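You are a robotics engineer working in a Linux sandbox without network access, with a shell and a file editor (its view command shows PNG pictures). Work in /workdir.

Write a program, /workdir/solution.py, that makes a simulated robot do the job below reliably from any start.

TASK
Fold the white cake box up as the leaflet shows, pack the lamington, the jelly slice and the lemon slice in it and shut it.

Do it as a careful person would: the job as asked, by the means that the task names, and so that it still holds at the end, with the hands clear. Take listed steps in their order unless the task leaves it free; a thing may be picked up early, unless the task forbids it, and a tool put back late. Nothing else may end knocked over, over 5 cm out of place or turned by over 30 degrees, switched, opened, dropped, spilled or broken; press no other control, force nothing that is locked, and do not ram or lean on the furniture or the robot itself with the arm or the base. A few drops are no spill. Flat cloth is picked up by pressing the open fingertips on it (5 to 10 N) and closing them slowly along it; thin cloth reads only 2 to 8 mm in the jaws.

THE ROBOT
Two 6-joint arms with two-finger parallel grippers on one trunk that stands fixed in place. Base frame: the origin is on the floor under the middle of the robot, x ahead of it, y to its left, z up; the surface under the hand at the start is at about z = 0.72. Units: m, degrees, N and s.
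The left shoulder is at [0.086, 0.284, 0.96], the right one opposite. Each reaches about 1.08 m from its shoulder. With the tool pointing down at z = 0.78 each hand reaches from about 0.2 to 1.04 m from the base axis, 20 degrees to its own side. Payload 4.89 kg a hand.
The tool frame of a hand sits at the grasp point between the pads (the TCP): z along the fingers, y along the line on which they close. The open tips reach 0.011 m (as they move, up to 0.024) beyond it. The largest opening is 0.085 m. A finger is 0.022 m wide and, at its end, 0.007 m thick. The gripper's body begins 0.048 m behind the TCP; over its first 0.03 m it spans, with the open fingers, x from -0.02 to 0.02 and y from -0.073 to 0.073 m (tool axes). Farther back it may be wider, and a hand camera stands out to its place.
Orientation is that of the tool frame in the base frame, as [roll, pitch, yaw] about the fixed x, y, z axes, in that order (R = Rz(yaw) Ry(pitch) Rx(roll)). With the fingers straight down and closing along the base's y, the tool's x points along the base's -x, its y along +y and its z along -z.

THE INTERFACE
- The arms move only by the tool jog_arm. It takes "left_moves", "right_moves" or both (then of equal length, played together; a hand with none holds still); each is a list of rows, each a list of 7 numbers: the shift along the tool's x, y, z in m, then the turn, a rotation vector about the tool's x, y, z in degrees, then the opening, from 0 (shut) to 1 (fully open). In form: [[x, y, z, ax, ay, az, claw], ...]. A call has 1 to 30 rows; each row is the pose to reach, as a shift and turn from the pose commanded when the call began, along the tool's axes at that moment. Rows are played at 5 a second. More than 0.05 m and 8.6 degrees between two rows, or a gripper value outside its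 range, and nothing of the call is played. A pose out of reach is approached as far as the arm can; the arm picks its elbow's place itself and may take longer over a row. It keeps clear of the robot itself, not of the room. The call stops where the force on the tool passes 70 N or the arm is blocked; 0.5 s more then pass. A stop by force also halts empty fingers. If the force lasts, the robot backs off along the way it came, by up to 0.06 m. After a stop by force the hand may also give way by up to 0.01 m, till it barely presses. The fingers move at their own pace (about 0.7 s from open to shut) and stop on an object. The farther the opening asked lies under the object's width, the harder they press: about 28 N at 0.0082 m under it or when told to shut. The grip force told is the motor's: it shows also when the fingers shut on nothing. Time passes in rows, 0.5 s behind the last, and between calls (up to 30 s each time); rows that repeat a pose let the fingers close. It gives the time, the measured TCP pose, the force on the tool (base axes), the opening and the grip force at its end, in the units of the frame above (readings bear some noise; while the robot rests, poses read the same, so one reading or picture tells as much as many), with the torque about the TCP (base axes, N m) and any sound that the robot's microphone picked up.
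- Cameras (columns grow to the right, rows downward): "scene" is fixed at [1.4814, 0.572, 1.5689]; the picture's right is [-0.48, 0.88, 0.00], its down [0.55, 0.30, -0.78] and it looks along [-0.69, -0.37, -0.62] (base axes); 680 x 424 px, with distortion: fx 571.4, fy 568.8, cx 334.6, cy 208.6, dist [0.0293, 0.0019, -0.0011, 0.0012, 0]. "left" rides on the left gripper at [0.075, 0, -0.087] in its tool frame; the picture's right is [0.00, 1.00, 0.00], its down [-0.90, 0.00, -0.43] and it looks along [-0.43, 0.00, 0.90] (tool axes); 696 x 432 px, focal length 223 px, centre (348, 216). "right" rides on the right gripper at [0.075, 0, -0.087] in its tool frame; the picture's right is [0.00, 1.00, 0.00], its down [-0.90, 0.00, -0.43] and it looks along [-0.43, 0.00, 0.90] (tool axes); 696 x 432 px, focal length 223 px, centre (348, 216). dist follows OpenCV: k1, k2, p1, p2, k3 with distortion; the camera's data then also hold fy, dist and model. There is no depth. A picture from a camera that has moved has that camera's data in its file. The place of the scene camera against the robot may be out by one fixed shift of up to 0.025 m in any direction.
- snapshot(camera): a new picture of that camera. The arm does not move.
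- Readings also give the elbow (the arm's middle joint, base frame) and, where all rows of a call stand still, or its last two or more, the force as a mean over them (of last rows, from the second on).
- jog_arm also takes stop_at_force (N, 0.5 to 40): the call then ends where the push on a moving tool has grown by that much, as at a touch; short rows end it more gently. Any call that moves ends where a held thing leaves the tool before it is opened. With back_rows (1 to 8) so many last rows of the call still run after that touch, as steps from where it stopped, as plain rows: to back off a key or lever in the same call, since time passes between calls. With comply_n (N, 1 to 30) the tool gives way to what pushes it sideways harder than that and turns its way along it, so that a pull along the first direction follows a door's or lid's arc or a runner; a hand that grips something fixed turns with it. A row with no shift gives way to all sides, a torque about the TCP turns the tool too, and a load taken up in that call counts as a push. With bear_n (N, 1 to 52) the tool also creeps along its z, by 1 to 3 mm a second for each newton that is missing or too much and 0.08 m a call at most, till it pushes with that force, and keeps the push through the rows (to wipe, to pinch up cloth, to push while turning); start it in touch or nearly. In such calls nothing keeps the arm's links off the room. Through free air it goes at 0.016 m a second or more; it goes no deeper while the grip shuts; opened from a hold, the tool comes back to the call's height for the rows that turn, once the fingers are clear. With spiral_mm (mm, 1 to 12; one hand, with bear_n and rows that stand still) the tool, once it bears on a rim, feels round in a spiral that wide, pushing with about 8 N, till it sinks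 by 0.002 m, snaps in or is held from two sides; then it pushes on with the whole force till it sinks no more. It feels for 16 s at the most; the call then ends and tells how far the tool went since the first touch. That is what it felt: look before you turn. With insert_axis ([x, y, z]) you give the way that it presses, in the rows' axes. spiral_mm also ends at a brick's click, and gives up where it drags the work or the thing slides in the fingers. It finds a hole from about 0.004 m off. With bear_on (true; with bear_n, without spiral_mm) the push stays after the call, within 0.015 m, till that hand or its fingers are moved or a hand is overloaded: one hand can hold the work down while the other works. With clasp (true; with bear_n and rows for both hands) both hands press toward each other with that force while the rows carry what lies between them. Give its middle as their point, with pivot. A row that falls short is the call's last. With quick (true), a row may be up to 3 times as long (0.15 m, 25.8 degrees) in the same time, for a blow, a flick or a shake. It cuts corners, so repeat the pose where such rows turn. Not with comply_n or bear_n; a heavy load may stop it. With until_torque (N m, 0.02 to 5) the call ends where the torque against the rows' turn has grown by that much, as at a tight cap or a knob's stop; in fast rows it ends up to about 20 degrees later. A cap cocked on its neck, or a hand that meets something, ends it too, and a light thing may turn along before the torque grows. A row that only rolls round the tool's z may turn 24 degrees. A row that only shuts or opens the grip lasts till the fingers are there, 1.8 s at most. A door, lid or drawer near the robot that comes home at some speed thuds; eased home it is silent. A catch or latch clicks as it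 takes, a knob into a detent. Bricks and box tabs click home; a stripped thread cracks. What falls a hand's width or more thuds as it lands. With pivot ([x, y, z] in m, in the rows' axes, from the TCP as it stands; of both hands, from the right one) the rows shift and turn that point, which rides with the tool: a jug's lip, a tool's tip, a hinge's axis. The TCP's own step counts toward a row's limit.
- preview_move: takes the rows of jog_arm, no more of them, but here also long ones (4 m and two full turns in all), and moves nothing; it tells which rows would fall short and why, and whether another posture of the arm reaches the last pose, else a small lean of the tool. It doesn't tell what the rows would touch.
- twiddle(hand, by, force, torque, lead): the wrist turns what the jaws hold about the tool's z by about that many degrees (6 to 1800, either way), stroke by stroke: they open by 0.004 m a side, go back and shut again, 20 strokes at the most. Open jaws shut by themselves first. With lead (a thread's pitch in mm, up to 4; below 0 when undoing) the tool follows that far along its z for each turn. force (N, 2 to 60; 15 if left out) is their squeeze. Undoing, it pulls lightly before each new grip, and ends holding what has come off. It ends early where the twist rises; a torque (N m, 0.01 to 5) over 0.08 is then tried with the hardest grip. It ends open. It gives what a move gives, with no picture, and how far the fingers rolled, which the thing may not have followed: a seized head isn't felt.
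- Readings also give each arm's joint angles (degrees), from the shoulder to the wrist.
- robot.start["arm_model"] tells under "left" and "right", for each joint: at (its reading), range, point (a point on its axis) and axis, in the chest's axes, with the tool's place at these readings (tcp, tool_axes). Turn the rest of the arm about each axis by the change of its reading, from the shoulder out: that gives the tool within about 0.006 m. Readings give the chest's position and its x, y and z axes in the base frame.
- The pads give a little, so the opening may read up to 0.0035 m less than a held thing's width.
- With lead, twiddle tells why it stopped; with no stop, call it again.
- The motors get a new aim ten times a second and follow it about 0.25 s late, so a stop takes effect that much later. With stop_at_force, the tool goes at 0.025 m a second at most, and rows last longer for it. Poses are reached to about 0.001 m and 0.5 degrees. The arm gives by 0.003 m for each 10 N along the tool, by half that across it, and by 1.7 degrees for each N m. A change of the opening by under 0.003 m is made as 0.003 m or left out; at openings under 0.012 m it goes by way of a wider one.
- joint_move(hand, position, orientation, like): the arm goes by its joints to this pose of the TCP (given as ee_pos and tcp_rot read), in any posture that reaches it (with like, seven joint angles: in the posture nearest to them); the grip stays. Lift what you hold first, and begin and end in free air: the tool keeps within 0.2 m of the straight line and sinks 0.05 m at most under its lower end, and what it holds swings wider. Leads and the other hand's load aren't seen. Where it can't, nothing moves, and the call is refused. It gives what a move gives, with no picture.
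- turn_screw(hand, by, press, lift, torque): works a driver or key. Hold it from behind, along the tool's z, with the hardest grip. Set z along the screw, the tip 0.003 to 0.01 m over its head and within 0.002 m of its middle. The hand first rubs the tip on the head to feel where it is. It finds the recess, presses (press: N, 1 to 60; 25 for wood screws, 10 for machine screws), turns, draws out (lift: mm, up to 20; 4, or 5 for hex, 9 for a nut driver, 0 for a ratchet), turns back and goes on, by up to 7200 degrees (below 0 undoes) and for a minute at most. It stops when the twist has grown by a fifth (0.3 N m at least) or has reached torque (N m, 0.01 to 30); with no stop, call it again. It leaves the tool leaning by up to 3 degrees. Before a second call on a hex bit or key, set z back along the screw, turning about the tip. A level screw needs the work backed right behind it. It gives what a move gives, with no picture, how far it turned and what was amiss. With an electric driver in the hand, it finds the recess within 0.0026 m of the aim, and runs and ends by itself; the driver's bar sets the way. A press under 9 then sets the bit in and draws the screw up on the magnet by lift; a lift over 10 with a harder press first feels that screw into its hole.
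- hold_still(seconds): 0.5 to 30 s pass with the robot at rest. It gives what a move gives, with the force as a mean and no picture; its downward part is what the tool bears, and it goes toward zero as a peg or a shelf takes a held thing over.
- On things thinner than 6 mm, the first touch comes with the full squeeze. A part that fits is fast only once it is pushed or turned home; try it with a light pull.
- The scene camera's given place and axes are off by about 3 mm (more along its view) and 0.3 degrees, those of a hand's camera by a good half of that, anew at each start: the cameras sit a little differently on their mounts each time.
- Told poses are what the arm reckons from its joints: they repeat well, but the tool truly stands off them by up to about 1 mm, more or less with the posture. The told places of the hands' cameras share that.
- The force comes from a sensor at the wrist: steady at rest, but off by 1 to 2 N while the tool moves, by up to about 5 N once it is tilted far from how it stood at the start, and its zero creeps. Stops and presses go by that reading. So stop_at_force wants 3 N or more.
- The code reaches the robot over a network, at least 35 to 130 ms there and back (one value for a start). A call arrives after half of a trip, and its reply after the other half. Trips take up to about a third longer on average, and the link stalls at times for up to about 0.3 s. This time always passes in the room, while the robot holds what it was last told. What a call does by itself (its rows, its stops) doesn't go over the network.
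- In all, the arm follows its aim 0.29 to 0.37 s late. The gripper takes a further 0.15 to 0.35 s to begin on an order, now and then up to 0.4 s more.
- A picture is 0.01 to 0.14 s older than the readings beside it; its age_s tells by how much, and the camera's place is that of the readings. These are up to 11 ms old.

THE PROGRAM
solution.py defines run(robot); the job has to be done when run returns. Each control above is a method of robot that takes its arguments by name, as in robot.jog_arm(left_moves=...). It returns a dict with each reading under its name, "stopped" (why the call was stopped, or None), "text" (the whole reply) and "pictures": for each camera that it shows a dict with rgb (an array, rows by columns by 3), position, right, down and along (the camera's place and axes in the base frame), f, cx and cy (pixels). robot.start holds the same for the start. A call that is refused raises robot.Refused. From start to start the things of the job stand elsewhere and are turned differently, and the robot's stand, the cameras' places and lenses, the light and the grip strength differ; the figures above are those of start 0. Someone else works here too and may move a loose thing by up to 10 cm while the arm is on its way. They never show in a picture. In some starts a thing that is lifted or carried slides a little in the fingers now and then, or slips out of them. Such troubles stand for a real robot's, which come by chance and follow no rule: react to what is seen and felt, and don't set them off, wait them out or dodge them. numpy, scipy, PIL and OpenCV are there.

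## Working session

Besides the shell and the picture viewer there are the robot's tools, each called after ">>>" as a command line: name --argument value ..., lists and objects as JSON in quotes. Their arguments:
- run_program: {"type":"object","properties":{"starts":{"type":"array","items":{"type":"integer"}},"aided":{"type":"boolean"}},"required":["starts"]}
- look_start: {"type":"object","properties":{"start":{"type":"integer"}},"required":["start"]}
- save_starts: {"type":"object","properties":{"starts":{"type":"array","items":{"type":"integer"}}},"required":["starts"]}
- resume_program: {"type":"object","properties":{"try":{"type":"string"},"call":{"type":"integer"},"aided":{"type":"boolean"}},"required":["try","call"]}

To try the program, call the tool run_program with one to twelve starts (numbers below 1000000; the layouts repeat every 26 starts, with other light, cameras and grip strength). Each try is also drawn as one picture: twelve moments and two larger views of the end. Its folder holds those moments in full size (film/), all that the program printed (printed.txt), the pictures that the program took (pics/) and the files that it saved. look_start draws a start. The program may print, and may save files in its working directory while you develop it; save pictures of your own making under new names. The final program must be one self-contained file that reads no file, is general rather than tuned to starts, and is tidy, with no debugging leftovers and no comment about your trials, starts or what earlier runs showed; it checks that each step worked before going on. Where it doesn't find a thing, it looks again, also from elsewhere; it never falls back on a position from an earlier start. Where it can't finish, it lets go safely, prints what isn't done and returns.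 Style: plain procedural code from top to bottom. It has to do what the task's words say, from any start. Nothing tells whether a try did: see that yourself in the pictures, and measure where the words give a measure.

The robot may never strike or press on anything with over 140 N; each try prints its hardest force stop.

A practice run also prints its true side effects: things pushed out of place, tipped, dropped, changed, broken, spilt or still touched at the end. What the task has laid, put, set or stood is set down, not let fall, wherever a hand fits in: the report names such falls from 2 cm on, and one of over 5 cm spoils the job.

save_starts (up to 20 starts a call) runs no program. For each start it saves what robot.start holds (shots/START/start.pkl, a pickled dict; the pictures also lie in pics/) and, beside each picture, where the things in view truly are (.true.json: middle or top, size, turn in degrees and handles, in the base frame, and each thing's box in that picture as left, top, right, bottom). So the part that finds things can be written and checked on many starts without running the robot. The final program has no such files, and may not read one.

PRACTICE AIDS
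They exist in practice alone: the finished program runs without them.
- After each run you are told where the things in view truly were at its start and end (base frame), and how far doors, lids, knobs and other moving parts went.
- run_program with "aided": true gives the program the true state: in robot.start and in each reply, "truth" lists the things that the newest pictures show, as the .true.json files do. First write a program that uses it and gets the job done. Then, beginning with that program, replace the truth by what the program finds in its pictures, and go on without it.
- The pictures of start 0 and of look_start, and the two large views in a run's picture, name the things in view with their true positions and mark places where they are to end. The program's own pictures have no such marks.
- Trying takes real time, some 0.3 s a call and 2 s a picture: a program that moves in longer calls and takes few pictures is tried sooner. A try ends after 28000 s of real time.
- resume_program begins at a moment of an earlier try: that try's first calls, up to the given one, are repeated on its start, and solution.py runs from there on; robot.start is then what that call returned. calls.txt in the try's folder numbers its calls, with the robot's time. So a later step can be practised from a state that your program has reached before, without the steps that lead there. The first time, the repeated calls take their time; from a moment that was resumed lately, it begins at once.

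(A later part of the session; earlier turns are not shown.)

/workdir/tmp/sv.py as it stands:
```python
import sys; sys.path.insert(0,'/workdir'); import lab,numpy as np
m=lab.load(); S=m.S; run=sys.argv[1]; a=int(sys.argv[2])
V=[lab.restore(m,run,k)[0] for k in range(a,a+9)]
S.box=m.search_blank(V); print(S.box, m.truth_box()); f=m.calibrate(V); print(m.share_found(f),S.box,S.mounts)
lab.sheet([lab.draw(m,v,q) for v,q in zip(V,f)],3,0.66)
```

>>> run_program --starts '[27,29,31,33,37,39]' --aided true

```text
start 27: the program ran to its end; ended at 976 s after 413 calls; force stops 0; side effects: none; picture: runs/043_start27/film.png
truly, at the start (base frame, m): white cake box middle [0.637, 0.049, 0.721], turned 58.0 degrees; lamington middle [1.039, 0.031, 0.743], turned 155.0 degrees; white cake box inside top [0.635, 0.05, 0.723], turned 58.0 degrees; jelly slice middle [1.002, -0.035, 0.742], turned 148.0 degrees; lemon slice middle [0.966, -0.1, 0.742], turned 153.0 degrees; white cake box right back ear middle [0.598, 0.2, 0.721], turned to 0.0 degrees (shut 90.0, open 0.0); white cake box right side middle [0.694, 0.141, 0.721], turned to -0.0 degrees (shut 90.0, open 0.0); cake box leaflet middle [0.653, -0.267, 0.853], turned -173.0 degrees; white cake box right lid wing middle [0.498, 0.251, 0.721], turned to 0.0 degrees (shut 90.0, open 0.0); white cake box back wall middle [0.541, 0.109, 0.721], turned to -0.0 degrees (shut 90.0, open 0.0); white cake box right front ear middle [0.789, 0.081, 0.721], turned to -0.0 degrees (shut 90.0, open 0.0); white cake box lid middle [0.449, 0.166, 0.721], turned to 0.0 degrees (shut 90.0, open 0.0); white cake box left side middle [0.58, -0.043, 0.721], turned to -0.0 degrees (shut 90.0, open 0.0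); white cake box left front ear middle [0.675, -0.102, 0.721], turned to -0.0 degrees (shut 90.0, open 0.0); white cake box front wall middle [0.733, -0.011, 0.721], turned to -0.0 degrees (shut 90.0, open 0.0); white cake box wall top middle [0.758, -0.026, 0.721], turned to -0.0 degrees (shut 90.0, open 0.0)
truly, at the end (base frame, m): white cake box middle [0.616, 0.041, 0.721], turned 100.0 degrees; lamington middle [0.588, 0.002, 0.736], turned 101.0 degrees; white cake box inside top [0.614, 0.041, 0.723], turned 100.0 degrees; jelly slice middle [0.653, 0.017, 0.735], turned 11.0 degrees; lemon slice middle [0.644, 0.075, 0.735], turned -170.0 degrees; white cake box lid middle [0.609, 0.04, 0.773], turned to 92.6 degrees (shut 90.0, open 0.0); white cake box back wall middle [0.53, 0.026, 0.748], turned to 88.1 degrees (shut 90.0, open 0.0); white cake box wall top middle [0.698, 0.056, 0.775], turned to 86.9 degrees (shut 90.0, open 0.0); white cake box left back ear middle [0.543, -0.025, 0.748], turned to 89.5 degrees (shut 90.0, open 0.0); white cake box right lid wing middle [0.599, 0.115, 0.753], turned to 93.5 degrees (shut 90.0, open 0.0); white cake box right side middle [0.601, 0.122, 0.748], turned to 89.4 degrees (shut 90.0, open 0.0); white cake box left side middle [0.63, -0.039, 0.748], turned to 89.4 degrees (shut 90.0, open 0.0); white cake box lid flap middle [0.69, 0.055, 0.751], turned to 86.0 degrees (shut 90.0, open 0.0); white cake box inner wall middle [0.695, 0.055, 0.749], turned to 93.5 degrees (shut 90.0, open 0.0); white cake box front wall middle [0.701, 0.056, 0.748], turned to 89.5 degrees (shut 90.0, open 0.0); cake box leaflet middle [0.653, -0.267, 0.853], turned -173.0 degrees
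truly, parts that move: white cake box right back ear turns from 90 (shut) to 0 (open) degrees: 0 at the start, -25.9 to 159.2 on the way, 89.5 at the end; white cake box right side turns from 90 (shut) to 0 (open) degrees: -0 at the start, -0 to 145.6 on the way, 89.4 at the end; white cake box right lid wing turns from 90 (shut) to 0 (open) degrees: 0 at the start, 0 to 160.8 on the way, 93.5 at the end; white cake box back wall turns from 90 (shut) to 0 (open) degrees: -0 at the start, -0.1 to 90.5 on the way, 88.1 at the end; white cake box right front ear turns from 90 (shut) to 0 (open) degrees: -0 at the start, -26 to 152.8 on the way, 89.6 at the end; white cake box lid turns from 90 (shut) to 0 (open) degrees: 0 at the start, -0.7 to 92.6 on the way, 92.6 at the end; white cake box left side turns from 90 (shut) to 0 (open) degrees: -0 at the start, -0 to 146.3 on the way, 89.4 at the end; white cake box left front ear turns from 90 (shut) to 0 (open) degrees: -0 at the start, -27.8 to 148.8 on the way, 89.6 at the end
ot [  32.  -31. -720.] lean -42 skew 0 tilt 0
812   see#77 jelly slice [1003.5  -34.   -32.5] base 10 score 1.00 err [-1.5 -1.   0.5] z [0.73, 0.755] tilt 0
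826   grip 35.2 [2.1, 2.0, 2.3, 2.7]
839   grip 35.2 [1.9, 2.4, 2.8, 2.0]
839   see#79 lr   0.88/301 err(-0.7,-0.8,-0.2) 
846   set down stopped in row 5 (left hand): the force on the tool changed by as much as was asked; the commanded pose now lies on the row's line, as far along as the tool got [-0.6 -3.7  1.3] 4.2
850   see#80 jelly slice [628.3  32.9 -57.5] base 3.0 score 0.17 err [ 25.7 -18.9  69.5] z [0.723, 0.748] tilt 0
850 travel dip 2.8 3
854   see#82 jelly slice [654.8  13.4  11.5] base 3.0 score 1.00 err [-0.8  0.6  0.5] z [0.723, 0.748] tilt 0
854 CHECKPOINT cakes 358
854 lemon slice 21 right slot [  32.   31. -720.] lean -36 skew -10 tilt 0
862   see#83 lemon slice [ 966.  -100.   -28.5] base 10 score 1.00 err [0.  0.  1.5] z [0.73, 0.753] tilt 0
   >> ['stopped in row 3 (right hand): the held thing left the tool; the commanded pose is now the measured one']
879   grip 36.0 [1.2, 1.6, 1.5, 1.5]
891   grip 36.0 [1.5, 1.6, 1.6, 1.4]
891   see#85 lr   0.85/261 err(0.1,1.3,0.2) 
898   set down None [ 0.3 -2.7  1.4] 0.0
903   see#86 lemon slice [644.8  75.8   2.5] base 3.0 score 0.33 err [-1.8 -0.8  7.5] z [0.723, 0.746] tilt 0
911   see#88 lemon slice [642.8  73.8  10.5] base 3.0 score 1.00 err [ 0.2  1.2 -0.5] z [0.723, 0.746] tilt 0
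911 CHECKPOINT lid 389
911 lid choice 4 right (90, 12) hold [96. 79. 78.] 180.0 [-0. 45.]
917   see#90 lr   0.92/335 err(-0.4,1.5,0.3) 
924   see#91 r   0.84/218 err(-0.1,-0.0,0.1) LW=89/94
937   over [-0.9 -0.1  1.2] box(0.7,0.2,-0.2) BW=76? flap=68 FW=89 IW=94 LBE=92 LFE=90? LS=89 LW=94 lid=55 RBE=92? RFE=90 RS=89 RW=94 WT=85
942   tuck [2.  0.4 0.9] box(0.7,0.2,-0.2) BW=90? flap=100 FW=89 IW=94 LBE=92? LFE=90? LS=89 LW=94 lid=81 RBE=89 RFE=90 RS=89 RW=93 WT=85
950   down [ 0.1 -0.3  1.1] box(0.6,0.3,-0.3) BW=88 flap=86 FW=90 IW=94 LBE=92? LFE=90? LS=89 LW=94 lid=93 RBE=89? RFE=90 RS=89 RW=93 WT=87
957 travel dip 4.9 3
962     own 0.00/7 lead 0.9 = 60
962   see#92 r lid  0.92/88 err(0.5,4.6,0.1) flap=68/86 LW=89/94 lid=60/93
962     own 1.00/3 lead 3.9 = 95
962   see#93 rs lid  0.80/231 err(0.6,1.7,-0.0) LW=89/94 lid=95/93
962     own 0.00/0 lead 2.5 = 93
962   see#93 rs lid SEARCH 0.53/221 err(13.5,2.1,0.1) LW=89/94 lid=93/93
972     own 0.00/0 lead 6.8 = 93
972   see#94 rr lid  0.89/198 err(0.4,4.1,0.0) LW=89/94 lid=93/93
The box is folded, packed and shut.

start 29: the program ran to its end; ended at 920 s after 383 calls; force stops 0; side effects: none; picture: runs/043_start29/film.png
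truly, at the start (base frame, m): white cake box middle [0.667, 0.008, 0.721], turned 47.0 degrees; lamington middle [1.04, -0.093, 0.743], turned 11.0 degrees; white cake box inside top [0.666, 0.009, 0.723], turned 47.0 degrees; jelly slice middle [1.031, -0.019, 0.742], turned 4.0 degrees; lemon slice middle [1.023, 0.056, 0.742], turned 9.0 degrees; cake box leaflet middle [0.616, -0.332, 0.853], turned 179.0 degrees; white cake box left front ear middle [0.675, -0.148, 0.721], turned to -0.0 degrees (shut 90.0, open 0.0); white cake box right lid wing middle [0.57, 0.232, 0.721], turned to 0.0 degrees (shut 90.0, open 0.0); white cake box lid middle [0.505, 0.159, 0.721], turned to 0.0 degrees (shut 90.0, open 0.0); white cake box left side middle [0.593, -0.071, 0.721], turned to -0.0 degrees (shut 90.0, open 0.0); white cake box right back ear middle [0.658, 0.163, 0.721], turned to 0.0 degrees (shut 90.0, open 0.0); white cake box back wall middle [0.584, 0.085, 0.721], turned to -0.0 degrees (shut 90.0, open 0.0); white cake box lid flap middle [0.43, 0.229, 0.721], turned to 0.0 degrees (shut 90.0, open 0.0); white cake box left lid wing middle [0.436, 0.09, 0.721], turned to 0.0 degrees (shut 90.0, open 0.0); white cake box left back ear middle [0.511, 0.006, 0.721], turned to 0.0 degrees (shut 90.0, open 0.0); white cake box right side middle [0.741, 0.087, 0.721], turned to -0.0 degrees (shut 90.0, open 0.0)
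truly, at the end (base frame, m): white cake box middle [0.555, -0.001, 0.721], turned -31.0 degrees; white cake box lid middle [0.559, 0.005, 0.774], turned to 92.5 degrees (shut 90.0, open 0.0); cake box leaflet middle [0.616, -0.332, 0.853], turned 179.0 degrees; white cake box back wall middle [0.601, 0.074, 0.748], turned to 87.6 degrees (shut 90.0, open 0.0); white cake box wall top middle [0.511, -0.072, 0.775], turned to 88.1 degrees (shut 90.0, open 0.0); white cake box right lid wing middle [0.621, -0.038, 0.754], turned to 93.3 degrees (shut 90.0, open 0.0); white cake box left lid wing middle [0.492, 0.042, 0.754], turned to 92.1 degrees (shut 90.0, open 0.0); white cake box right side middle [0.625, -0.044, 0.748], turned to 89.4 degrees (shut 90.0, open 0.0); white cake box left side middle [0.485, 0.041, 0.748], turned to 89.4 degrees (shut 90.0, open 0.0); white cake box lid flap middle [0.515, -0.066, 0.752], turned to 86.0 degrees (shut 90.0, open 0.0); white cake box inner wall middle [0.513, -0.07, 0.749], turned to 92.4 degrees (shut 90.0, open 0.0); white cake box front wall middle [0.51, -0.075, 0.748], turned to 89.5 degrees (shut 90.0, open 0.0)
truly, parts that move: white cake box left front ear turns from 90 (shut) to 0 (open) degrees: -0 at the start, -27.9 to 150.4 on the way, 89.6 at the end; white cake box right lid wing turns from 90 (shut) to 0 (open) degrees: 0 at the start, 0 to 160.9 on the way, 93.3 at the end; white cake box lid turns from 90 (shut) to 0 (open) degrees: 0 at the start, -0.8 to 92.6 on the way, 92.5 at the end; white cake box left side turns from 90 (shut) to 0 (open) degrees: -0 at the start, -0 to 146.4 on the way, 89.4 at the end; white cake box right back ear turns from 90 (shut) to 0 (open) degrees: 0 at the start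, -23.6 to 154.3 on the way, 89.5 at the end; white cake box back wall turns from 90 (shut) to 0 (open) degrees: -0 at the start, -0.1 to 88.4 on the way, 87.6 at the end; white cake box lid flap turns from 90 (shut) to 0 (open) degrees: 0 at the start, 0 to 117.5 on the way, 86 at the end; white cake box left lid wing turns from 90 (shut) to 0 (open) degrees: 0 at the start, 0 to 158.7 on the way, 92.1 at the end
0.89/96 err(-0.4,-0.0,0.2) WT=84/80
686   raise [-0.1  0.3 -5.9] 2.7 box(-0.8,-0.1,0.1) BW=88 flap=45 FW=90 IW=99 LBE=89? LFE=90 LS=89 LW=94? lid=6 RBE=91 RFE=90 RS=89 RW=93? WT=80
705     own 0.93/72 lead 44.8 = 37
705   see#62 l back wall  0.76/224 err(0.9,-1.1,0.1) BW=37/37 WT=84/80
705 CHECKPOINT cakes 280
705 lamington 6 right slot [  26.  -31. -720.] lean 36 skew -10 tilt 0
712   see#63 lamington [1030.   -94.     9.5] base 10 score 0.97 err [10.   1.   1.5] z [0.73, 0.756] tilt 0
730   grip 35.7 [2.4, 2.4, 2.1, 1.9]
743   grip 35.7 [2.1, 2.5, 2.6, 1.7]
743   see#65 lr   0.84/225 err(-0.2,-1.5,0.1) WT=84/80
750   set down None [-0.7 -0.8  1.5] 0.0
755   see#66 lamington [513.1 -13.2  60.5] base 3.0 score 1.00 err [-0.1  1.2 -0.5] z [0.723, 0.749] tilt 0
755 CHECKPOINT cakes 306
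755 jelly slice 6 right slot [  29.   34. -720.] lean 48 skew 0 tilt 6
764   see#67 jelly slice [1025.5  -18.5    2.5] base 10 score 1.00 err [ 5.5 -0.5  1.5] z [0.73, 0.755] tilt 0
779   grip 35.7 [1.9, 1.8, 2.5, 2.1]
793   grip 35.7 [2.0, 1.4, 2.2, 2.3]
793   see#69 lr   0.79/423 err(-0.5,0.9,0.4) WT=84/80
801   set down None [-2.8 -1.2  3.4] 0.0
806   see#70 jelly slice [563.3 -38.8 -30.5] base 3.0 score 1.00 err [ 1.7  0.8 -0.5] z [0.723, 0.748] tilt 0
806 CHECKPOINT cakes 332
806 lemon slice 12 left slot [ -33.   34. -720.] lean 36 skew -20 tilt 6
815   see#71 lemon slice [1022.5   55.5    9.5] base 10 score 1.00 err [ 0.5  0.5 -0.5] z [0.73, 0.753] tilt 0
836   grip 35.3 [2.8, 2.9, 2.8, 2.6]
848   grip 35.3 [2.1, 3.0, 2.8, 2.1]
848   see#73 lr   0.96/254 err(1.2,0.4,0.0) WT=84/80
858   set down None [0.5 1.7 4.6] 0.0
862   see#74 lemon slice [601.2   9.5 -31.5] base 3.0 score 1.00 err [-0.2  0.5 -0.5] z [0.723, 0.746] tilt 0
862 CHECKPOINT lid 361
862 lid choice 0 left (90, 24) hold [93. 76. 79.] 180.0 [ 31. -19.]
871   see#76 lr   0.87/306 err(0.1,-0.5,-0.0) WT=84/80
878   see#77 l   0.85/190 err(1.6,-0.6,-0.1) LBE=93/89
892   over [-0.5  1.8  1.1] box(1.7,-0.6,0.1) BW=36? flap=65 FW=90 IW=95 LBE=89? LFE=91 LS=89 LW=94 lid=56 RBE=91? RFE=91 RS=89 RW=93 WT=84
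897   tuck [3.5 0.5 2.1] box(1.5,-0.1,0.1) BW=36? flap=103 FW=90 IW=95 LBE=89? LFE=91 LS=89 LW=93 lid=81 RBE=91? RFE=91 RS=89 RW=92 WT=84
904   down [0.7 2.2 2.1] box(1.5,-0.2,0.2) BW=36? flap=86 FW=90 IW=92 LBE=89? LFE=90 LS=89 LW=93 lid=93 RBE=91? RFE=90 RS=89 RW=92 WT=88
916     own 0.00/0 lead 10.8 = 93
916   see#78 l lid  0.86/103 err(0.2,0.7,0.2) IW=96/92 lid=93/92 WT=84/88
The box is folded, packed and shut.

start 31: the program ran to its end; ended at 948 s after 420 calls; force stops 0; side effects: none; picture: runs/043_start31/film.png
truly, at the start (base frame, m): white cake box middle [0.617, 0.148, 0.721], turned 105.0 degrees; lamington middle [0.927, 0.099, 0.743], turned 177.0 degrees; white cake box inside top [0.616, 0.148, 0.723], turned 105.0 degrees; jelly slice middle [0.917, 0.025, 0.742], turned 170.0 degrees; lemon slice middle [0.908, -0.05, 0.742], turned 175.0 degrees; white cake box right side middle [0.59, 0.253, 0.721], turned to -0.0 degrees (shut 90.0, open 0.0); white cake box right front ear middle [0.699, 0.281, 0.721], turned to -0.0 degrees (shut 90.0, open 0.0); cake box leaflet middle [0.696, -0.281, 0.853], turned -179.0 degrees; white cake box right back ear middle [0.481, 0.224, 0.721], turned to 0.0 degrees (shut 90.0, open 0.0); white cake box front wall middle [0.727, 0.177, 0.721], turned to -0.0 degrees (shut 90.0, open 0.0); white cake box wall top middle [0.756, 0.185, 0.721], turned to -0.0 degrees (shut 90.0, open 0.0); white cake box back wall middle [0.508, 0.12, 0.721], turned to -0.0 degrees (shut 90.0, open 0.0); white cake box inner wall middle [0.784, 0.192, 0.721], turned to -0.0 degrees (shut 90.0, open 0.0); white cake box left side middle [0.645, 0.044, 0.721], turned to -0.0 degrees (shut 90.0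, open 0.0); white cake box right lid wing middle [0.375, 0.186, 0.721], turned to 0.0 degrees (shut 90.0, open 0.0); white cake box left back ear middle [0.536, 0.015, 0.721], turned to 0.0 degrees (shut 90.0, open 0.0)
truly, at the end (base frame, m): white cake box middle [0.626, 0.15, 0.721], turned 105.0 degrees; white cake box inside top [0.625, 0.15, 0.723], turned 105.0 degrees; white cake box wall top middle [0.707, 0.173, 0.775], turned to 88.6 degrees (shut 90.0, open 0.0); white cake box lid middle [0.62, 0.149, 0.772], turned to 94.3 degrees (shut 90.0, open 0.0); white cake box inner wall middle [0.703, 0.172, 0.749], turned to 91.0 degrees (shut 90.0, open 0.0); white cake box front wall middle [0.71, 0.173, 0.748], turned to 89.5 degrees (shut 90.0, open 0.0); white cake box lid flap middle [0.699, 0.17, 0.747], turned to 85.1 degrees (shut 90.0, open 0.0); white cake box left lid wing middle [0.642, 0.076, 0.751], turned to 92.6 degrees (shut 90.0, open 0.0); white cake box left side middle [0.648, 0.072, 0.748], turned to 89.6 degrees (shut 90.0, open 0.0); white cake box right front ear middle [0.693, 0.223, 0.748], turned to 89.6 degrees (shut 90.0, open 0.0); white cake box right lid wing middle [0.602, 0.222, 0.751], turned to 93.0 degrees (shut 90.0, open 0.0); white cake box right side middle [0.605, 0.229, 0.748], turned to 89.6 degrees (shut 90.0, open 0.0); white cake box back wall middle [0.542, 0.127, 0.748], turned to 87.7 degrees (shut 90.0, open 0.0); white cake box right back ear middle [0.532, 0.179, 0.748], turned to 89.5 degrees (shut 90.0, open 0.0); small serving board middle [0.917, 0.025, 0.725], turned 173.0 degrees
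truly, parts that move: white cake box right side turns from 90 (shut) to 0 (open) degrees: -0 at the start, -0 to 145.5 on the way, 89.6 at the end; white cake box right front ear turns from 90 (shut) to 0 (open) degrees: -0 at the start, -25.7 to 151 on the way, 89.6 at the end; white cake box right back ear turns from 90 (shut) to 0 (open) degrees: 0 at the start, -25.7 to 155.4 on the way, 89.5 at the end; white cake box front wall turns from 90 (shut) to 0 (open) degrees: -0 at the start, -0 to 90.5 on the way, 89.5 at the end; white cake box wall top turns from 90 (shut) to 0 (open) degrees: -0 at the start, -0 to 150.1 on the way, 88.6 at the end; white cake box back wall turns from 90 (shut) to 0 (open) degrees: -0 at the start, -0.1 to 88.2 on the way, 87.7 at the end; white cake box inner wall turns from 90 (shut) to 0 (open) degrees: -0 at the start, -0 to 109.2 on the way, 91 at the end; white cake box left side turns from 90 (shut) to 0 (open) degrees: -0 at the start, -0 to 144.8 on the way, 89.6 at the end
 err(0.7,-2.0,0.3) lid=93/93
820     own 0.72/39 lead 27.3 = 87
820   see#77 rs lid  0.90/201 err(1.0,2.7,-0.1) lid=86/93
820 CHECKPOINT lid 361
820 lid choice 6 left (-90, -12) hold [ 96. -79.  78.] 180.0 [ 19. -40.]
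827   see#79 lr   0.90/288 err(0.1,0.2,-0.1) 
834   see#80 l   0.98/99 err(-1.6,6.0,-0.1) IW=96/93
839   over [-0.6  0.2  0. ] box(-1.1,5.4,0.3) BW=88 flap=87 FW=89 IW=92 LBE=90 LFE=90 LS=89 LW=93 lid=93 RBE=90? RFE=90? RS=89 RW=93 WT=87
844   tuck [0.  0.  0.5] box(-0.9,5.4,0.3) BW=88 flap=87 FW=89 IW=92 LBE=90 LFE=90 LS=89 LW=93 lid=93 RBE=90? RFE=90? RS=89 RW=93 WT=87
852   down [-0.4  0.   0.7] box(-0.5,5.3,0.5) BW=88 flap=86 FW=89 IW=92 LBE=90 LFE=90 LS=90 LW=93 lid=93 RBE=90? RFE=90? RS=90 RW=93 WT=88
862     own 0.70/44 lead 3.0 = 88
862   see#81 r lid  0.91/112 err(0.9,2.8,-0.0) IW=96/92 lid=88/93 WT=84/88
862     own 0.76/37 lead 28.0 = 87
862   see#82 rs lid  0.92/200 err(1.2,2.8,-0.3) IW=96/92 lid=86/93 WT=84/88
862 CHECKPOINT lid 381
862 lid choice 6 left (-90, -12) hold [ 96. -79.  78.] 180.0 [ 19. -40.]
870   see#84 lr   0.90/290 err(-0.0,0.1,-0.1) IW=96/92 WT=84/88
876   see#85 l   0.91/99 err(-1.7,6.5,-0.0) IW=96/91 WT=84/88
881   over [-0.7  0.3  0.3] box(-1.4,6.0,0.2) BW=88 flap=86 FW=89 IW=91 LBE=90 LFE=90 LS=90 LW=93 lid=93 RBE=90? RFE=90? RS=90 RW=93 WT=88
886   tuck [0.1 0.1 0.2] box(-1.0,5.9,0.1) BW=88 flap=86 FW=89 IW=91 LBE=90 LFE=90 LS=90 LW=93 lid=93 RBE=90? RFE=90? RS=90 RW=93 WT=88
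894   down [-0.1 -0.2  0.7] box(-0.6,5.8,0.2) BW=88 flap=86 FW=89 IW=91 LBE=90 LFE=90 LS=90 LW=93 lid=94 RBE=90? RFE=90? RS=90 RW=93 WT=88
905     own 0.87/30 lead 14.8 = 89
905   see#86 r lid  0.82/113 err(0.6,1.1,0.1) IW=96/91 lid=89/94 WT=84/88
905 CHECKPOINT lid 400
905 lid choice 6 left (-90, -12) hold [ 96. -79.  78.] 180.0 [ 19. -40.]
910   see#88 lr   0.91/298 err(-0.1,0.3,-0.2) IW=96/91 lid=91/94 WT=84/88
917   see#89 l   0.92/100 err(-0.3,4.9,-0.2) IW=96/91 lid=91/94 WT=84/88
920   over [-0.5  0.   0.3] box(0.1,4.6,-0.1) BW=88 flap=85 FW=89 IW=91 LBE=90 LFE=90 LS=90 LW=93 lid=94 RBE=90? RFE=90? RS=90 RW=93 WT=88
927   tuck [-0.1  0.4  0.3] box(0.1,4.6,-0.1) BW=88 flap=85 FW=89 IW=91 LBE=90 LFE=90 LS=90 LW=93 lid=94 RBE=90? RFE=90? RS=90 RW=93 WT=88
934   down [-0.   0.2  0.7] box(0.2,4.4,0.2) BW=88 flap=85 FW=89 IW=91 LBE=90 LFE=90 LS=90 LW=93 lid=94 RBE=90? RFE=90? RS=90 RW=93 WT=89
945     own 1.00/19 lead 14.0 = 90
945   see#90 r lid  0.85/86 err(0.8,-1.7,0.1) IW=96/91 lid=90/94 WT=84/89
The box is folded, packed and shut.

start 33: the program ran to its end; ended at 557 s after 218 calls; force stops 0; side effects: none; picture: runs/043_start33/film.png
truly, at the start (base frame, m): white cake box middle [0.747, 0.223, 0.721], turned 63.0 degrees; lamington middle [0.968, 0.081, 0.743], turned -37.0 degrees; white cake box inside top [0.746, 0.224, 0.723], turned 63.0 degrees; jelly slice middle [1.017, 0.138, 0.742], turned -44.0 degrees; lemon slice middle [1.066, 0.195, 0.742], turned -39.0 degrees; cake box leaflet middle [0.726, -0.176, 0.853], turned -176.0 degrees; white cake box lid middle [0.55, 0.324, 0.721], turned to 0.0 degrees (shut 90.0, open 0.0); white cake box lid flap middle [0.458, 0.371, 0.721], turned to 0.0 degrees (shut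 90.0, open 0.0); white cake box left lid wing middle [0.503, 0.239, 0.721], turned to 0.0 degrees (shut 90.0, open 0.0); white cake box right lid wing middle [0.591, 0.413, 0.721], turned to 0.0 degrees (shut 90.0, open 0.0); white cake box left side middle [0.698, 0.127, 0.721], turned to -0.0 degrees (shut 90.0, open 0.0); white cake box left front ear middle [0.798, 0.076, 0.721], turned to -0.0 degrees (shut 90.0, open 0.0); white cake box back wall middle [0.646, 0.275, 0.721], turned to -0.0 degrees (shut 90.0, open 0.0); white cake box left back ear middle [0.598, 0.178, 0.721], turned to 0.0 degrees (shut 90.0, open 0.0); white cake box right back ear middle [0.696, 0.371, 0.721], turned to 0.0 degrees (shut 90.0, open 0.0); white cake box front wall middle [0.848, 0.172, 0.721], turned to -0.0 degrees (shut 90.0, open 0.0)
truly, at the end (base frame, m): white cake box middle [0.522, 0.081, 0.722], turned -58.0 degrees; lamington middle [0.968, 0.081, 0.743], turned -37.0 degrees; white cake box inside top [0.523, 0.082, 0.723], turned -58.0 degrees; jelly slice middle [1.017, 0.138, 0.742], turned -44.0 degrees; lemon slice middle [1.066, 0.195, 0.742], turned -39.0 degrees; white cake box right back ear middle [0.619, 0.08, 0.749], turned to 92.4 degrees (shut 90.0, open 0.0); white cake box right lid wing middle [0.764, 0.118, 0.722], turned to 0.0 degrees (shut 90.0, open 0.0); white cake box lid middle [0.709, 0.199, 0.721], turned to 0.0 degrees (shut 90.0, open 0.0); white cake box left back ear middle [0.563, 0.169, 0.749], turned to 93.1 degrees (shut 90.0, open 0.0); white cake box back wall middle [0.618, 0.141, 0.721], turned to -0.0 degrees (shut 90.0, open 0.0); white cake box right side middle [0.565, 0.011, 0.748], turned to 88.8 degrees (shut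 90.0, open 0.0); white cake box lid flap middle [0.797, 0.254, 0.722], turned to 0.0 degrees (shut 90.0, open 0.0); white cake box left lid wing middle [0.66, 0.283, 0.722], turned to 0.0 degrees (shut 90.0, open 0.0); white cake box left side middle [0.478, 0.15, 0.748], turned to 88.8 degrees (shut 90.0, open 0.0); cake box leaflet middle [0.726, -0.176, 0.853], turned -176.0 degrees; white cake box wall top middle [0.451, 0.036, 0.775], turned to 81.8 degrees (shut 90.0, open 0.0)
truly, parts that move: white cake box lid turns from 90 (shut) to 0 (open) degrees: 0 at the start, 0 to 0 on the way, 0 at the end; white cake box lid flap turns from 90 (shut) to 0 (open) degrees: 0 at the start, 0 to 0 on the way, 0 at the end; white cake box left lid wing turns from 90 (shut) to 0 (open) degrees: 0 at the start, 0 to 0 on the way, 0 at the end; white cake box right lid wing turns from 90 (shut) to 0 (open) degrees: 0 at the start, 0 to 0 on the way, 0 at the end; white cake box left side turns from 90 (shut) to 0 (open) degrees: -0 at the start, -0 to 145.2 on the way, 88.8 at the end; white cake box left front ear turns from 90 (shut) to 0 (open) degrees: -0 at the start, -24.7 to 155 on the way, 89.6 at the end; white cake box back wall turns from 90 (shut) to 0 (open) degrees: -0 at the start, -0 to 0.4 on the way, -0 at the end; white cake box left back ear turns from 90 (shut) to 0 (open) degrees: 0 at the start, -24.7 to 160.9 on the way, 93.1 at the end
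-7.1] 22 box(0.4,1.2,-0.2) FW=89 IW=82 LBE=92 LFE=90 LS=90 RBE=93 RFE=90 RS=90 WT=84
523   pinch [88.8  0.3  6.3] [-1.3  1.4 -7.3] 12 box(0.4,1.2,-0.2) FW=90 IW=108 LBE=92 LFE=90 LS=90 RBE=93 RFE=90 RS=90 WT=70
525   pinch [88.6  0.1  6.4] [ 2.8  1.  -6.8] 9 box(0.4,1.2,-0.2) FW=90 IW=109 LBE=92 LFE=90 LS=90 RBE=93 RFE=90 RS=90 WT=71
   >> ['heard: click, click']
537     own 1.00/45 lead 58.1 = 90
537   see#48 r front wall  0.77/173 err(0.3,-1.3,-0.1) FW=90/90
537 CHECKPOINT left wing 205
537 left wing choice 18 left (90, 20) hold [-186.  -49.   30.] 315.0 [-31.   7.]
537 travel dip 23.6 5
left wing: no free way for the hands
541     own 1.00/20 lead 3.2 = -8
541   see#49 r left wing  0.86/195 err(1.9,-0.3,0.1) LBE=96/92 LW=-8/0
541     own 1.00/20 lead 3.2 = -8
541   see#49 r left wing SEARCH 0.86/195 err(1.9,-0.3,0.1) LBE=96/92 LW=-8/0
541     own 1.00/39 lead 9.6 = -3
541   see#50 rs left wing  0.87/360 err(1.5,-0.1,0.2) LW=-3/0
541 CHECKPOINT left wing 208
541 left wing choice 18 left (90, 20) hold [-186.  -49.   30.] 315.0 [-31.   7.]
541 travel dip 22.2 5
left wing: no free way for the hands
545     own 1.00/20 lead 3.4 = -7
545   see#51 r left wing  0.85/195 err(1.4,-0.4,0.1) LBE=95/92 LW=-7/0
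545     own 1.00/20 lead 3.4 = -7
545   see#51 r left wing SEARCH 0.85/195 err(1.4,-0.4,0.1) LBE=95/92 LW=-7/0
545     own 1.00/39 lead 9.9 = -3
545   see#52 rs left wing  0.86/360 err(1.2,-0.2,0.1) LBE=95/92 LW=-3/0
545 CHECKPOINT left wing 211
545 left wing choice 18 left (90, 20) hold [-186.  -49.   30.] 315.0 [-31.   7.]
545 travel dip 22.2 5
left wing: no free way for the hands
549     own 1.00/20 lead 3.6 = -8
549   see#53 r left wing  0.83/197 err(1.9,-0.2,0.1) LBE=96/92 LW=-7/0
549     own 1.00/20 lead 3.6 = -8
549   see#53 r left wing SEARCH 0.83/197 err(1.9,-0.2,0.1) LBE=96/92 LW=-7/0
549     own 1.00/39 lead 8.8 = -3
549   see#54 rs left wing  0.86/362 err(1.5,-0.1,0.1) LW=-2/0
549 CHECKPOINT left wing 214
549 left wing choice 18 left (90, 20) hold [-186.  -49.   30.] 315.0 [-31.   7.]
549 travel dip 22.2 5
left wing: no free way for the hands
553     own 1.00/20 lead 3.7 = -8
553   see#55 r left wing  0.85/197 err(1.8,-0.4,0.1) LBE=96/92 LW=-7/0
553     own 1.00/20 lead 3.6 = -8
553   see#55 r left wing SEARCH 0.85/197 err(1.8,-0.4,0.1) LBE=96/92 LW=-7/0
553     own 1.00/39 lead 9.8 = -3
553   see#56 rs left wing  0.87/361 err(1.4,-0.2,0.1) LW=-3/0
Stopped: left wing did not come right. Not done: left wing, right wing, flap, back wall, cakes, lid.

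start 37: the program ran to its end; ended at 84 s after 38 calls; force stops 0; side effects: none; picture: runs/043_start37/film.png
truly, at the start (base frame, m): white cake box middle [0.766, -0.252, 0.721], turned -166.0 degrees; lamington middle [0.838, 0.185, 0.743], turned 57.0 degrees; white cake box inside top [0.766, -0.254, 0.723], turned -166.0 degrees; jelly slice middle [0.778, 0.23, 0.742], turned 50.0 degrees; lemon slice middle [0.719, 0.276, 0.742], turned 55.0 degrees; small serving board middle [0.778, 0.23, 0.725], turned 53.0 degrees; white cake box right front ear middle [0.634, -0.168, 0.721], turned to -0.0 degrees (shut 90.0, open 0.0); white cake box right side middle [0.661, -0.278, 0.721], turned to -0.0 degrees (shut 90.0, open 0.0); white cake box front wall middle [0.739, -0.142, 0.721], turned to -0.0 degrees (shut 90.0, open 0.0); white cake box wall top middle [0.732, -0.113, 0.721], turned to -0.0 degrees (shut 90.0, open 0.0); white cake box right back ear middle [0.687, -0.387, 0.721], turned to 0.0 degrees (shut 90.0, open 0.0); white cake box inner wall middle [0.725, -0.085, 0.721], turned to -0.0 degrees (shut 90.0, open 0.0); white cake box back wall middle [0.792, -0.362, 0.721], turned to -0.0 degrees (shut 90.0, open 0.0); white cake box left front ear middle [0.844, -0.118, 0.721], turned to -0.0 degrees (shut 90.0, open 0.0); white cake box left side middle [0.871, -0.227, 0.721], turned to -0.0 degrees (shut 90.0, open 0.0); white cake box right lid wing middle [0.724, -0.494, 0.721], turned to 0.0 degrees (shut 90.0, open 0.0)
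truly, at the end (base frame, m): white cake box middle [0.766, -0.252, 0.721], turned -166.0 degrees; lamington middle [0.838, 0.185, 0.743], turned 57.0 degrees; white cake box inside top [0.766, -0.254, 0.723], turned -166.0 degrees; jelly slice middle [0.778, 0.23, 0.742], turned 50.0 degrees; lemon slice middle [0.719, 0.276, 0.742], turned 55.0 degrees; white cake box right side middle [0.661, -0.278, 0.721], turned to -0.0 degrees (shut 90.0, open 0.0); white cake box right front ear middle [0.634, -0.168, 0.721], turned to -0.0 degrees (shut 90.0, open 0.0); white cake box right back ear middle [0.687, -0.387, 0.721], turned to 0.0 degrees (shut 90.0, open 0.0); white cake box front wall middle [0.739, -0.142, 0.721], turned to -0.0 degrees (shut 90.0, open 0.0); white cake box back wall middle [0.792, -0.362, 0.721], turned to -0.0 degrees (shut 90.0, open 0.0); white cake box wall top middle [0.732, -0.113, 0.721], turned to -0.0 degrees (shut 90.0, open 0.0); white cake box left side middle [0.871, -0.227, 0.721], turned to -0.0 degrees (shut 90.0, open 0.0); white cake box inner wall middle [0.725, -0.085, 0.721], turned to -0.0 degrees (shut 90.0, open 0.0); white cake box left front ear middle [0.844, -0.118, 0.721], turned to -0.0 degrees (shut 90.0, open 0.0); white cake box left back ear middle [0.897, -0.336, 0.721], turned to 0.0 degrees (shut 90.0, open 0.0); white cake box right lid wing middle [0.724, -0.494, 0.721], turned to 0.0 degrees (shut 90.0, open 0.0)
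truly, parts that move: white cake box right front ear turns from 90 (shut) to 0 (open) degrees: -0 at the start, -0 to -0 on the way, -0 at the end; white cake box right side turns from 90 (shut) to 0 (open) degrees: -0 at the start, -0 to -0 on the way, -0 at the end; white cake box front wall turns from 90 (shut) to 0 (open) degrees: -0 at the start, -0 to -0 on the way, -0 at the end; white cake box wall top turns from 90 (shut) to 0 (open) degrees: -0 at the start, -0 to -0 on the way, -0 at the end; white cake box right back ear turns from 90 (shut) to 0 (open) degrees: 0 at the start, 0 to 0 on the way, 0 at the end; white cake box inner wall turns from 90 (shut) to 0 (open) degrees: -0 at the start, -0 to -0 on the way, -0 at the end; white cake box back wall turns from 90 (shut) to 0 (open) degrees: -0 at the start, -0 to -0 on the way, -0 at the end; white cake box left front ear turns from 90 (shut) to 0 (open) degrees: -0 at the start, -0 to -0 on the way, -0 at the end
22 survey 1.0 906 135 1.0 [np.float32(1.0), np.float32(1.0), np.float32(1.0)] [ 764.3 -252.8  103.7] [ 856.9 -100.2   -6.8] [[400.0, 960.0], [-80.0, 600.0]]
37   see#10 l   1.00/33 err(-0.4,-0.2,0.1) 
41   see#11 l   0.99/144 err(0.3,-2.4,0.1) 
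45   see#12 l   1.00/46 err(3.2,-0.4,0.2) 
49   see#13 r   1.00/59 err(0.0,-0.9,0.2) 
53   see#14 r   1.00/141 err(0.3,-1.8,0.1) 
53 travel dip 1.2 3
57   see#15 r   1.00/67 err(0.8,-0.9,0.1) 
61 CHECKPOINT left side 29
61 better place left side [ 764.6 -252.8  103.6] 0 of 13 18 None
left side: the hands have no room
68     own 1.00/45 lead 37.6 = 0
68   see#17 r left side  1.00/169 err(0.2,-0.9,0.2) LS=0/-0
68 CHECKPOINT left side 31
68 better place left side [ 764.8 -252.8  103.6] 0 of 13 18 None
left side: the hands have no room
73     own 1.00/45 lead 37.8 = 0
73   see#18 r left side  1.00/169 err(0.1,-1.0,0.2) LS=0/-0
73 CHECKPOINT left side 33
73 better place left side [ 764.7 -252.7  103.6] 0 of 13 18 None
left side: the hands have no room
77     own 1.00/45 lead 37.8 = 0
77   see#19 r left side  1.00/169 err(0.2,-1.1,0.2) LS=0/-0
77 CHECKPOINT left side 35
77 better place left side [ 764.6 -252.9  103.6] 0 of 13 18 None
left side: the hands have no room
82     own 1.00/45 lead 37.6 = 0
82   see#20 r left side  1.00/169 err(0.2,-1.0,0.1) LS=0/-0
Stopped: left side did not come right. Not done: left side, right side, left front ear, right front ear, left back ear, right back ear, front wall, left wing, right wing, flap, back wall, cakes, lid.

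start 39: the program ran to its end; ended at 912 s after 385 calls; force stops 0; side effects: none; picture: runs/043_start39/film.png
truly, at the start (base frame, m): white cake box middle [0.807, -0.226, 0.721], turned 134.0 degrees; lamington middle [0.941, 0.088, 0.743], turned 26.0 degrees; white cake box inside top [0.806, -0.227, 0.723], turned 134.0 degrees; jelly slice middle [0.913, 0.157, 0.742], turned 19.0 degrees; lemon slice middle [0.885, 0.227, 0.742], turned 24.0 degrees; white cake box right lid wing middle [0.577, -0.312, 0.721], turned to 0.0 degrees (shut 90.0, open 0.0); white cake box right back ear middle [0.651, -0.227, 0.721], turned to 0.0 degrees (shut 90.0, open 0.0); white cake box lid middle [0.648, -0.38, 0.721], turned to 0.0 degrees (shut 90.0, open 0.0); white cake box back wall middle [0.725, -0.305, 0.721], turned to -0.0 degrees (shut 90.0, open 0.0); white cake box lid flap middle [0.574, -0.452, 0.721], turned to 0.0 degrees (shut 90.0, open 0.0); white cake box right side middle [0.732, -0.148, 0.721], turned to -0.0 degrees (shut 90.0, open 0.0); white cake box left lid wing middle [0.713, -0.452, 0.721], turned to 0.0 degrees (shut 90.0, open 0.0); white cake box left back ear middle [0.801, -0.382, 0.721], turned to 0.0 degrees (shut 90.0, open 0.0); white cake box right front ear middle [0.813, -0.07, 0.721], turned to -0.0 degrees (shut 90.0, open 0.0); white cake box left side middle [0.882, -0.304, 0.721], turned to -0.0 degrees (shut 90.0, open 0.0)
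truly, at the end (base frame, m): white cake box middle [0.674, -0.038, 0.721], turned -165.0 degrees; lamington middle [0.64, -0.018, 0.736], turned -166.0 degrees; white cake box inside top [0.675, -0.039, 0.723], turned -165.0 degrees; jelly slice middle [0.654, -0.082, 0.735], turned 105.0 degrees; lemon slice middle [0.714, -0.063, 0.735], turned 105.0 degrees; white cake box lid middle [0.676, -0.045, 0.774], turned to 92.6 degrees (shut 90.0, open 0.0); white cake box back wall middle [0.697, -0.123, 0.748], turned to 87.6 degrees (shut 90.0, open 0.0); white cake box wall top middle [0.653, 0.043, 0.775], turned to 88.1 degrees (shut 90.0, open 0.0); white cake box left lid wing middle [0.749, -0.022, 0.754], turned to 91.1 degrees (shut 90.0, open 0.0); white cake box right back ear middle [0.645, -0.132, 0.748], turned to 89.5 degrees (shut 90.0, open 0.0); white cake box right lid wing middle [0.601, -0.061, 0.754], turned to 91.8 degrees (shut 90.0, open 0.0); white cake box left side middle [0.753, -0.017, 0.748], turned to 89.4 degrees (shut 90.0, open 0.0); white cake box right side middle [0.595, -0.059, 0.748], turned to 89.4 degrees (shut 90.0, open 0.0); white cake box lid flap middle [0.655, 0.035, 0.752], turned to 85.9 degrees (shut 90.0, open 0.0); white cake box inner wall middle [0.653, 0.04, 0.749], turned to 92.3 degrees (shut 90.0, open 0.0); white cake box front wall middle [0.652, 0.046, 0.748], turned to 89.5 degrees (shut 90.0, open 0.0)
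truly, parts that move: white cake box right lid wing turns from 90 (shut) to 0 (open) degrees: 0 at the start, 0 to 158.2 on the way, 91.8 at the end; white cake box right back ear turns from 90 (shut) to 0 (open) degrees: 0 at the start, -26.5 to 160 on the way, 89.5 at the end; white cake box lid turns from 90 (shut) to 0 (open) degrees: 0 at the start, -0.7 to 92.6 on the way, 92.6 at the end; white cake box back wall turns from 90 (shut) to 0 (open) degrees: -0 at the start, -0.1 to 90.5 on the way, 87.6 at the end; white cake box lid flap turns from 90 (shut) to 0 (open) degrees: 0 at the start, 0 to 118.3 on the way, 85.9 at the end; white cake box right side turns from 90 (shut) to 0 (open) degrees: -0 at the start, -0 to 145.8 on the way, 89.4 at the end; white cake box left lid wing turns from 90 (shut) to 0 (open) degrees: 0 at the start, 0 to 157.2 on the way, 91.1 at the end; white cake box left back ear turns from 90 (shut) to 0 (open) degrees: 0 at the start, -21.7 to 158 on the way, 89.5 at the end
.2] 3.1 box(-1.3,1.4,-361.2) BW=87 flap=48 FW=90 IW=99 LBE=93 LFE=90 LS=89 LW=93? lid=7 RBE=91? RFE=90 RS=89 RW=92? WT=80
718     own 0.78/120 lead 55.7 = 35
718   see#65 l back wall  0.80/161 err(1.9,-0.1,-0.6) BW=35/36 WT=84/80
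718 CHECKPOINT cakes 285
718 lamington 24 left slot [  29.   28. -720.] lean -18 skew 0 tilt 0
718 travel dip 2.6 3
724   see#66 lamington [941.   88.5  26.5] base 10 score 1.00 err [ 0.  -0.5 -0.5] z [0.73, 0.756] tilt 0
739   grip 34.7 [2.8, 1.9, 2.2, 2.8]
752   grip 34.7 [2.3, 2.5, 2.4, 2.5]
752   see#68 lr   0.74/166 err(0.7,1.6,0.5) WT=84/80
759   set down None [1.3 0.9 2.2] 0.0
763   see#69 lamington [639.1 -18.4  14.5] base 3.0 score 0.73 err [-0.1 -0.6  0.5] z [0.723, 0.749] tilt 0
763 CHECKPOINT cakes 310
763 jelly slice 28 left slot [ -36.   31. -720.] lean -6 skew 0 tilt 0
763 travel dip 2.8 3
774   see#70 jelly slice [913.5 158.5  19.5] base 10 score 1.00 err [-0.5 -1.5 -0.5] z [0.73, 0.755] tilt 0
788   grip 34.7 [2.8, 3.2, 2.6, 3.0]
799   grip 34.7 [2.5, 2.8, 2.4, 2.3]
799   see#72 lr   0.77/179 err(0.7,1.2,-0.2) WT=84/80
806   set down None [-0.4  0.2 -0.4] 0.0
811   see#73 jelly slice [654.6 -83.  -74.5] base 3.0 score 0.90 err [0.4 1.  0.5] z [0.723, 0.748] tilt 0
811 CHECKPOINT cakes 337
811 lemon slice 31 left slot [ -36.  -31. -720.] lean 0 skew 0 tilt 0
817   see#74 lemon slice [883.  228.5  24.5] base 10 score 1.00 err [ 2.  -1.5 -0.5] z [0.73, 0.753] tilt 0
832   grip 34.7 [1.9, 2.7, 2.9, 2.5]
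842   grip 34.7 [2.0, 2.9, 2.9, 2.3]
842   see#76 lr   0.77/206 err(0.6,1.6,-0.0) LBE=97/93 WT=84/80
849   set down None [-0.2  0.9  0.3] 0.0
854   see#77 lemon slice [713.6 -63.5 -74.5] base 3.0 score 1.00 err [ 0.4  0.5 -0.5] z [0.723, 0.746] tilt 0
854 CHECKPOINT lid 362
854 lid choice 4 right (-90, -12) hold [ 96. -79.  78.] 180.0 [40. 19.]
854 travel dip 2.1 3
865   see#79 lr   0.91/344 err(0.2,-0.1,-0.2) WT=84/80
871   see#80 r   0.91/206 err(1.1,1.3,0.1) 
885   over [-0.5  1.1  1.9] box(1.6,1.2,-360.2) BW=36? flap=67 FW=90 IW=93 LBE=93? LFE=90 LS=89 LW=93 lid=55 RBE=91 RFE=90? RS=89 RW=92 WT=86
890   tuck [2.2 1.4 1.8] box(1.4,0.9,-360.2) BW=87 flap=103 FW=90 IW=93 LBE=93? LFE=90 LS=89 LW=92 lid=81 RBE=91? RFE=90? RS=89 RW=91 WT=86
897   down [-0.7 -0.3  1.7] box(1.4,0.9,-360.2) BW=88 flap=86 FW=90 IW=92 LBE=93? LFE=90 LS=89 LW=92 lid=93 RBE=91? RFE=90? RS=89 RW=91 WT=88
909     own 0.00/0 lead 6.7 = 93
909   see#81 r lid  0.94/98 err(0.5,-1.8,0.1) IW=96/92 lid=93/93 WT=84/88
The box is folded, packed and shut.
```

```bash
cd /workdir
grep -h survey runs/043*/printed.txt | cut -c1-220; python3 tmp/sv.py 043_start37 1
```

```text
22 survey 1.0 992 223 1.0 [np.float32(1.0), np.float32(1.0), np.float32(1.0)] [637.2  50.7 -31.9] [ 654.2 -266.8   97. ] [[180.0, 1350.0], [-390.0, 390.0]]
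22 survey 1.0 995 269 0.82456505 [np.float32(1.0), np.float32(1.0), np.float32(1.0)] [666.4   8.  -43.2] [ 613.5 -333.    88.6] [[220.0, 1400.0], [-440.0, 340.0]]
21 survey 1.0 962 247 1.0 [np.float32(1.0), np.float32(1.0), np.float32(1.0)] [617.5 148.2  14.7] [ 696.4 -282.9   91. ] [[180.0, 1350.0], [-390.0, 390.0]]
21 survey 1.0 1022 190 0.9788598 [np.float32(0.92), np.float32(1.0), np.float32(1.0)] [747.1 224.  -27. ] [ 726.8 -176.1   93.8] [[220.0, 1400.0], [-300.0, 490.0]]
22 survey 1.0 906 135 1.0 [np.float32(1.0), np.float32(1.0), np.float32(1.0)] [ 764.3 -252.8  103.7] [ 856.9 -100.2   -6.8] [[400.0, 960.0], [-80.0, 600.0]]
21 survey 1.0 985 158 0.9760804 [np.float32(1.0), np.float32(1.0), np.float32(1.0)] [ 806.4 -225.9   44. ] [1237.7 -200.1  174.3] [[560.0, 1245.0], [-620.0, 550.0]]
[ 765. -255.  104.] [ 765.5 -252.4 -256.3]
(np.float64(0.9977924944812362), np.int64(906)) [ 764.3 -252.8  103.7] {'left': array([-1.7, -1.4, -2.4,  0.1,  0.1, -0.1]), 'right': array([ 1.9, -0.4, -0. , -0. , -0. ,  0. ]), 'scene': array([14.2,  0.4,  6.1,  0.1,  0.3,  0.1])}
```

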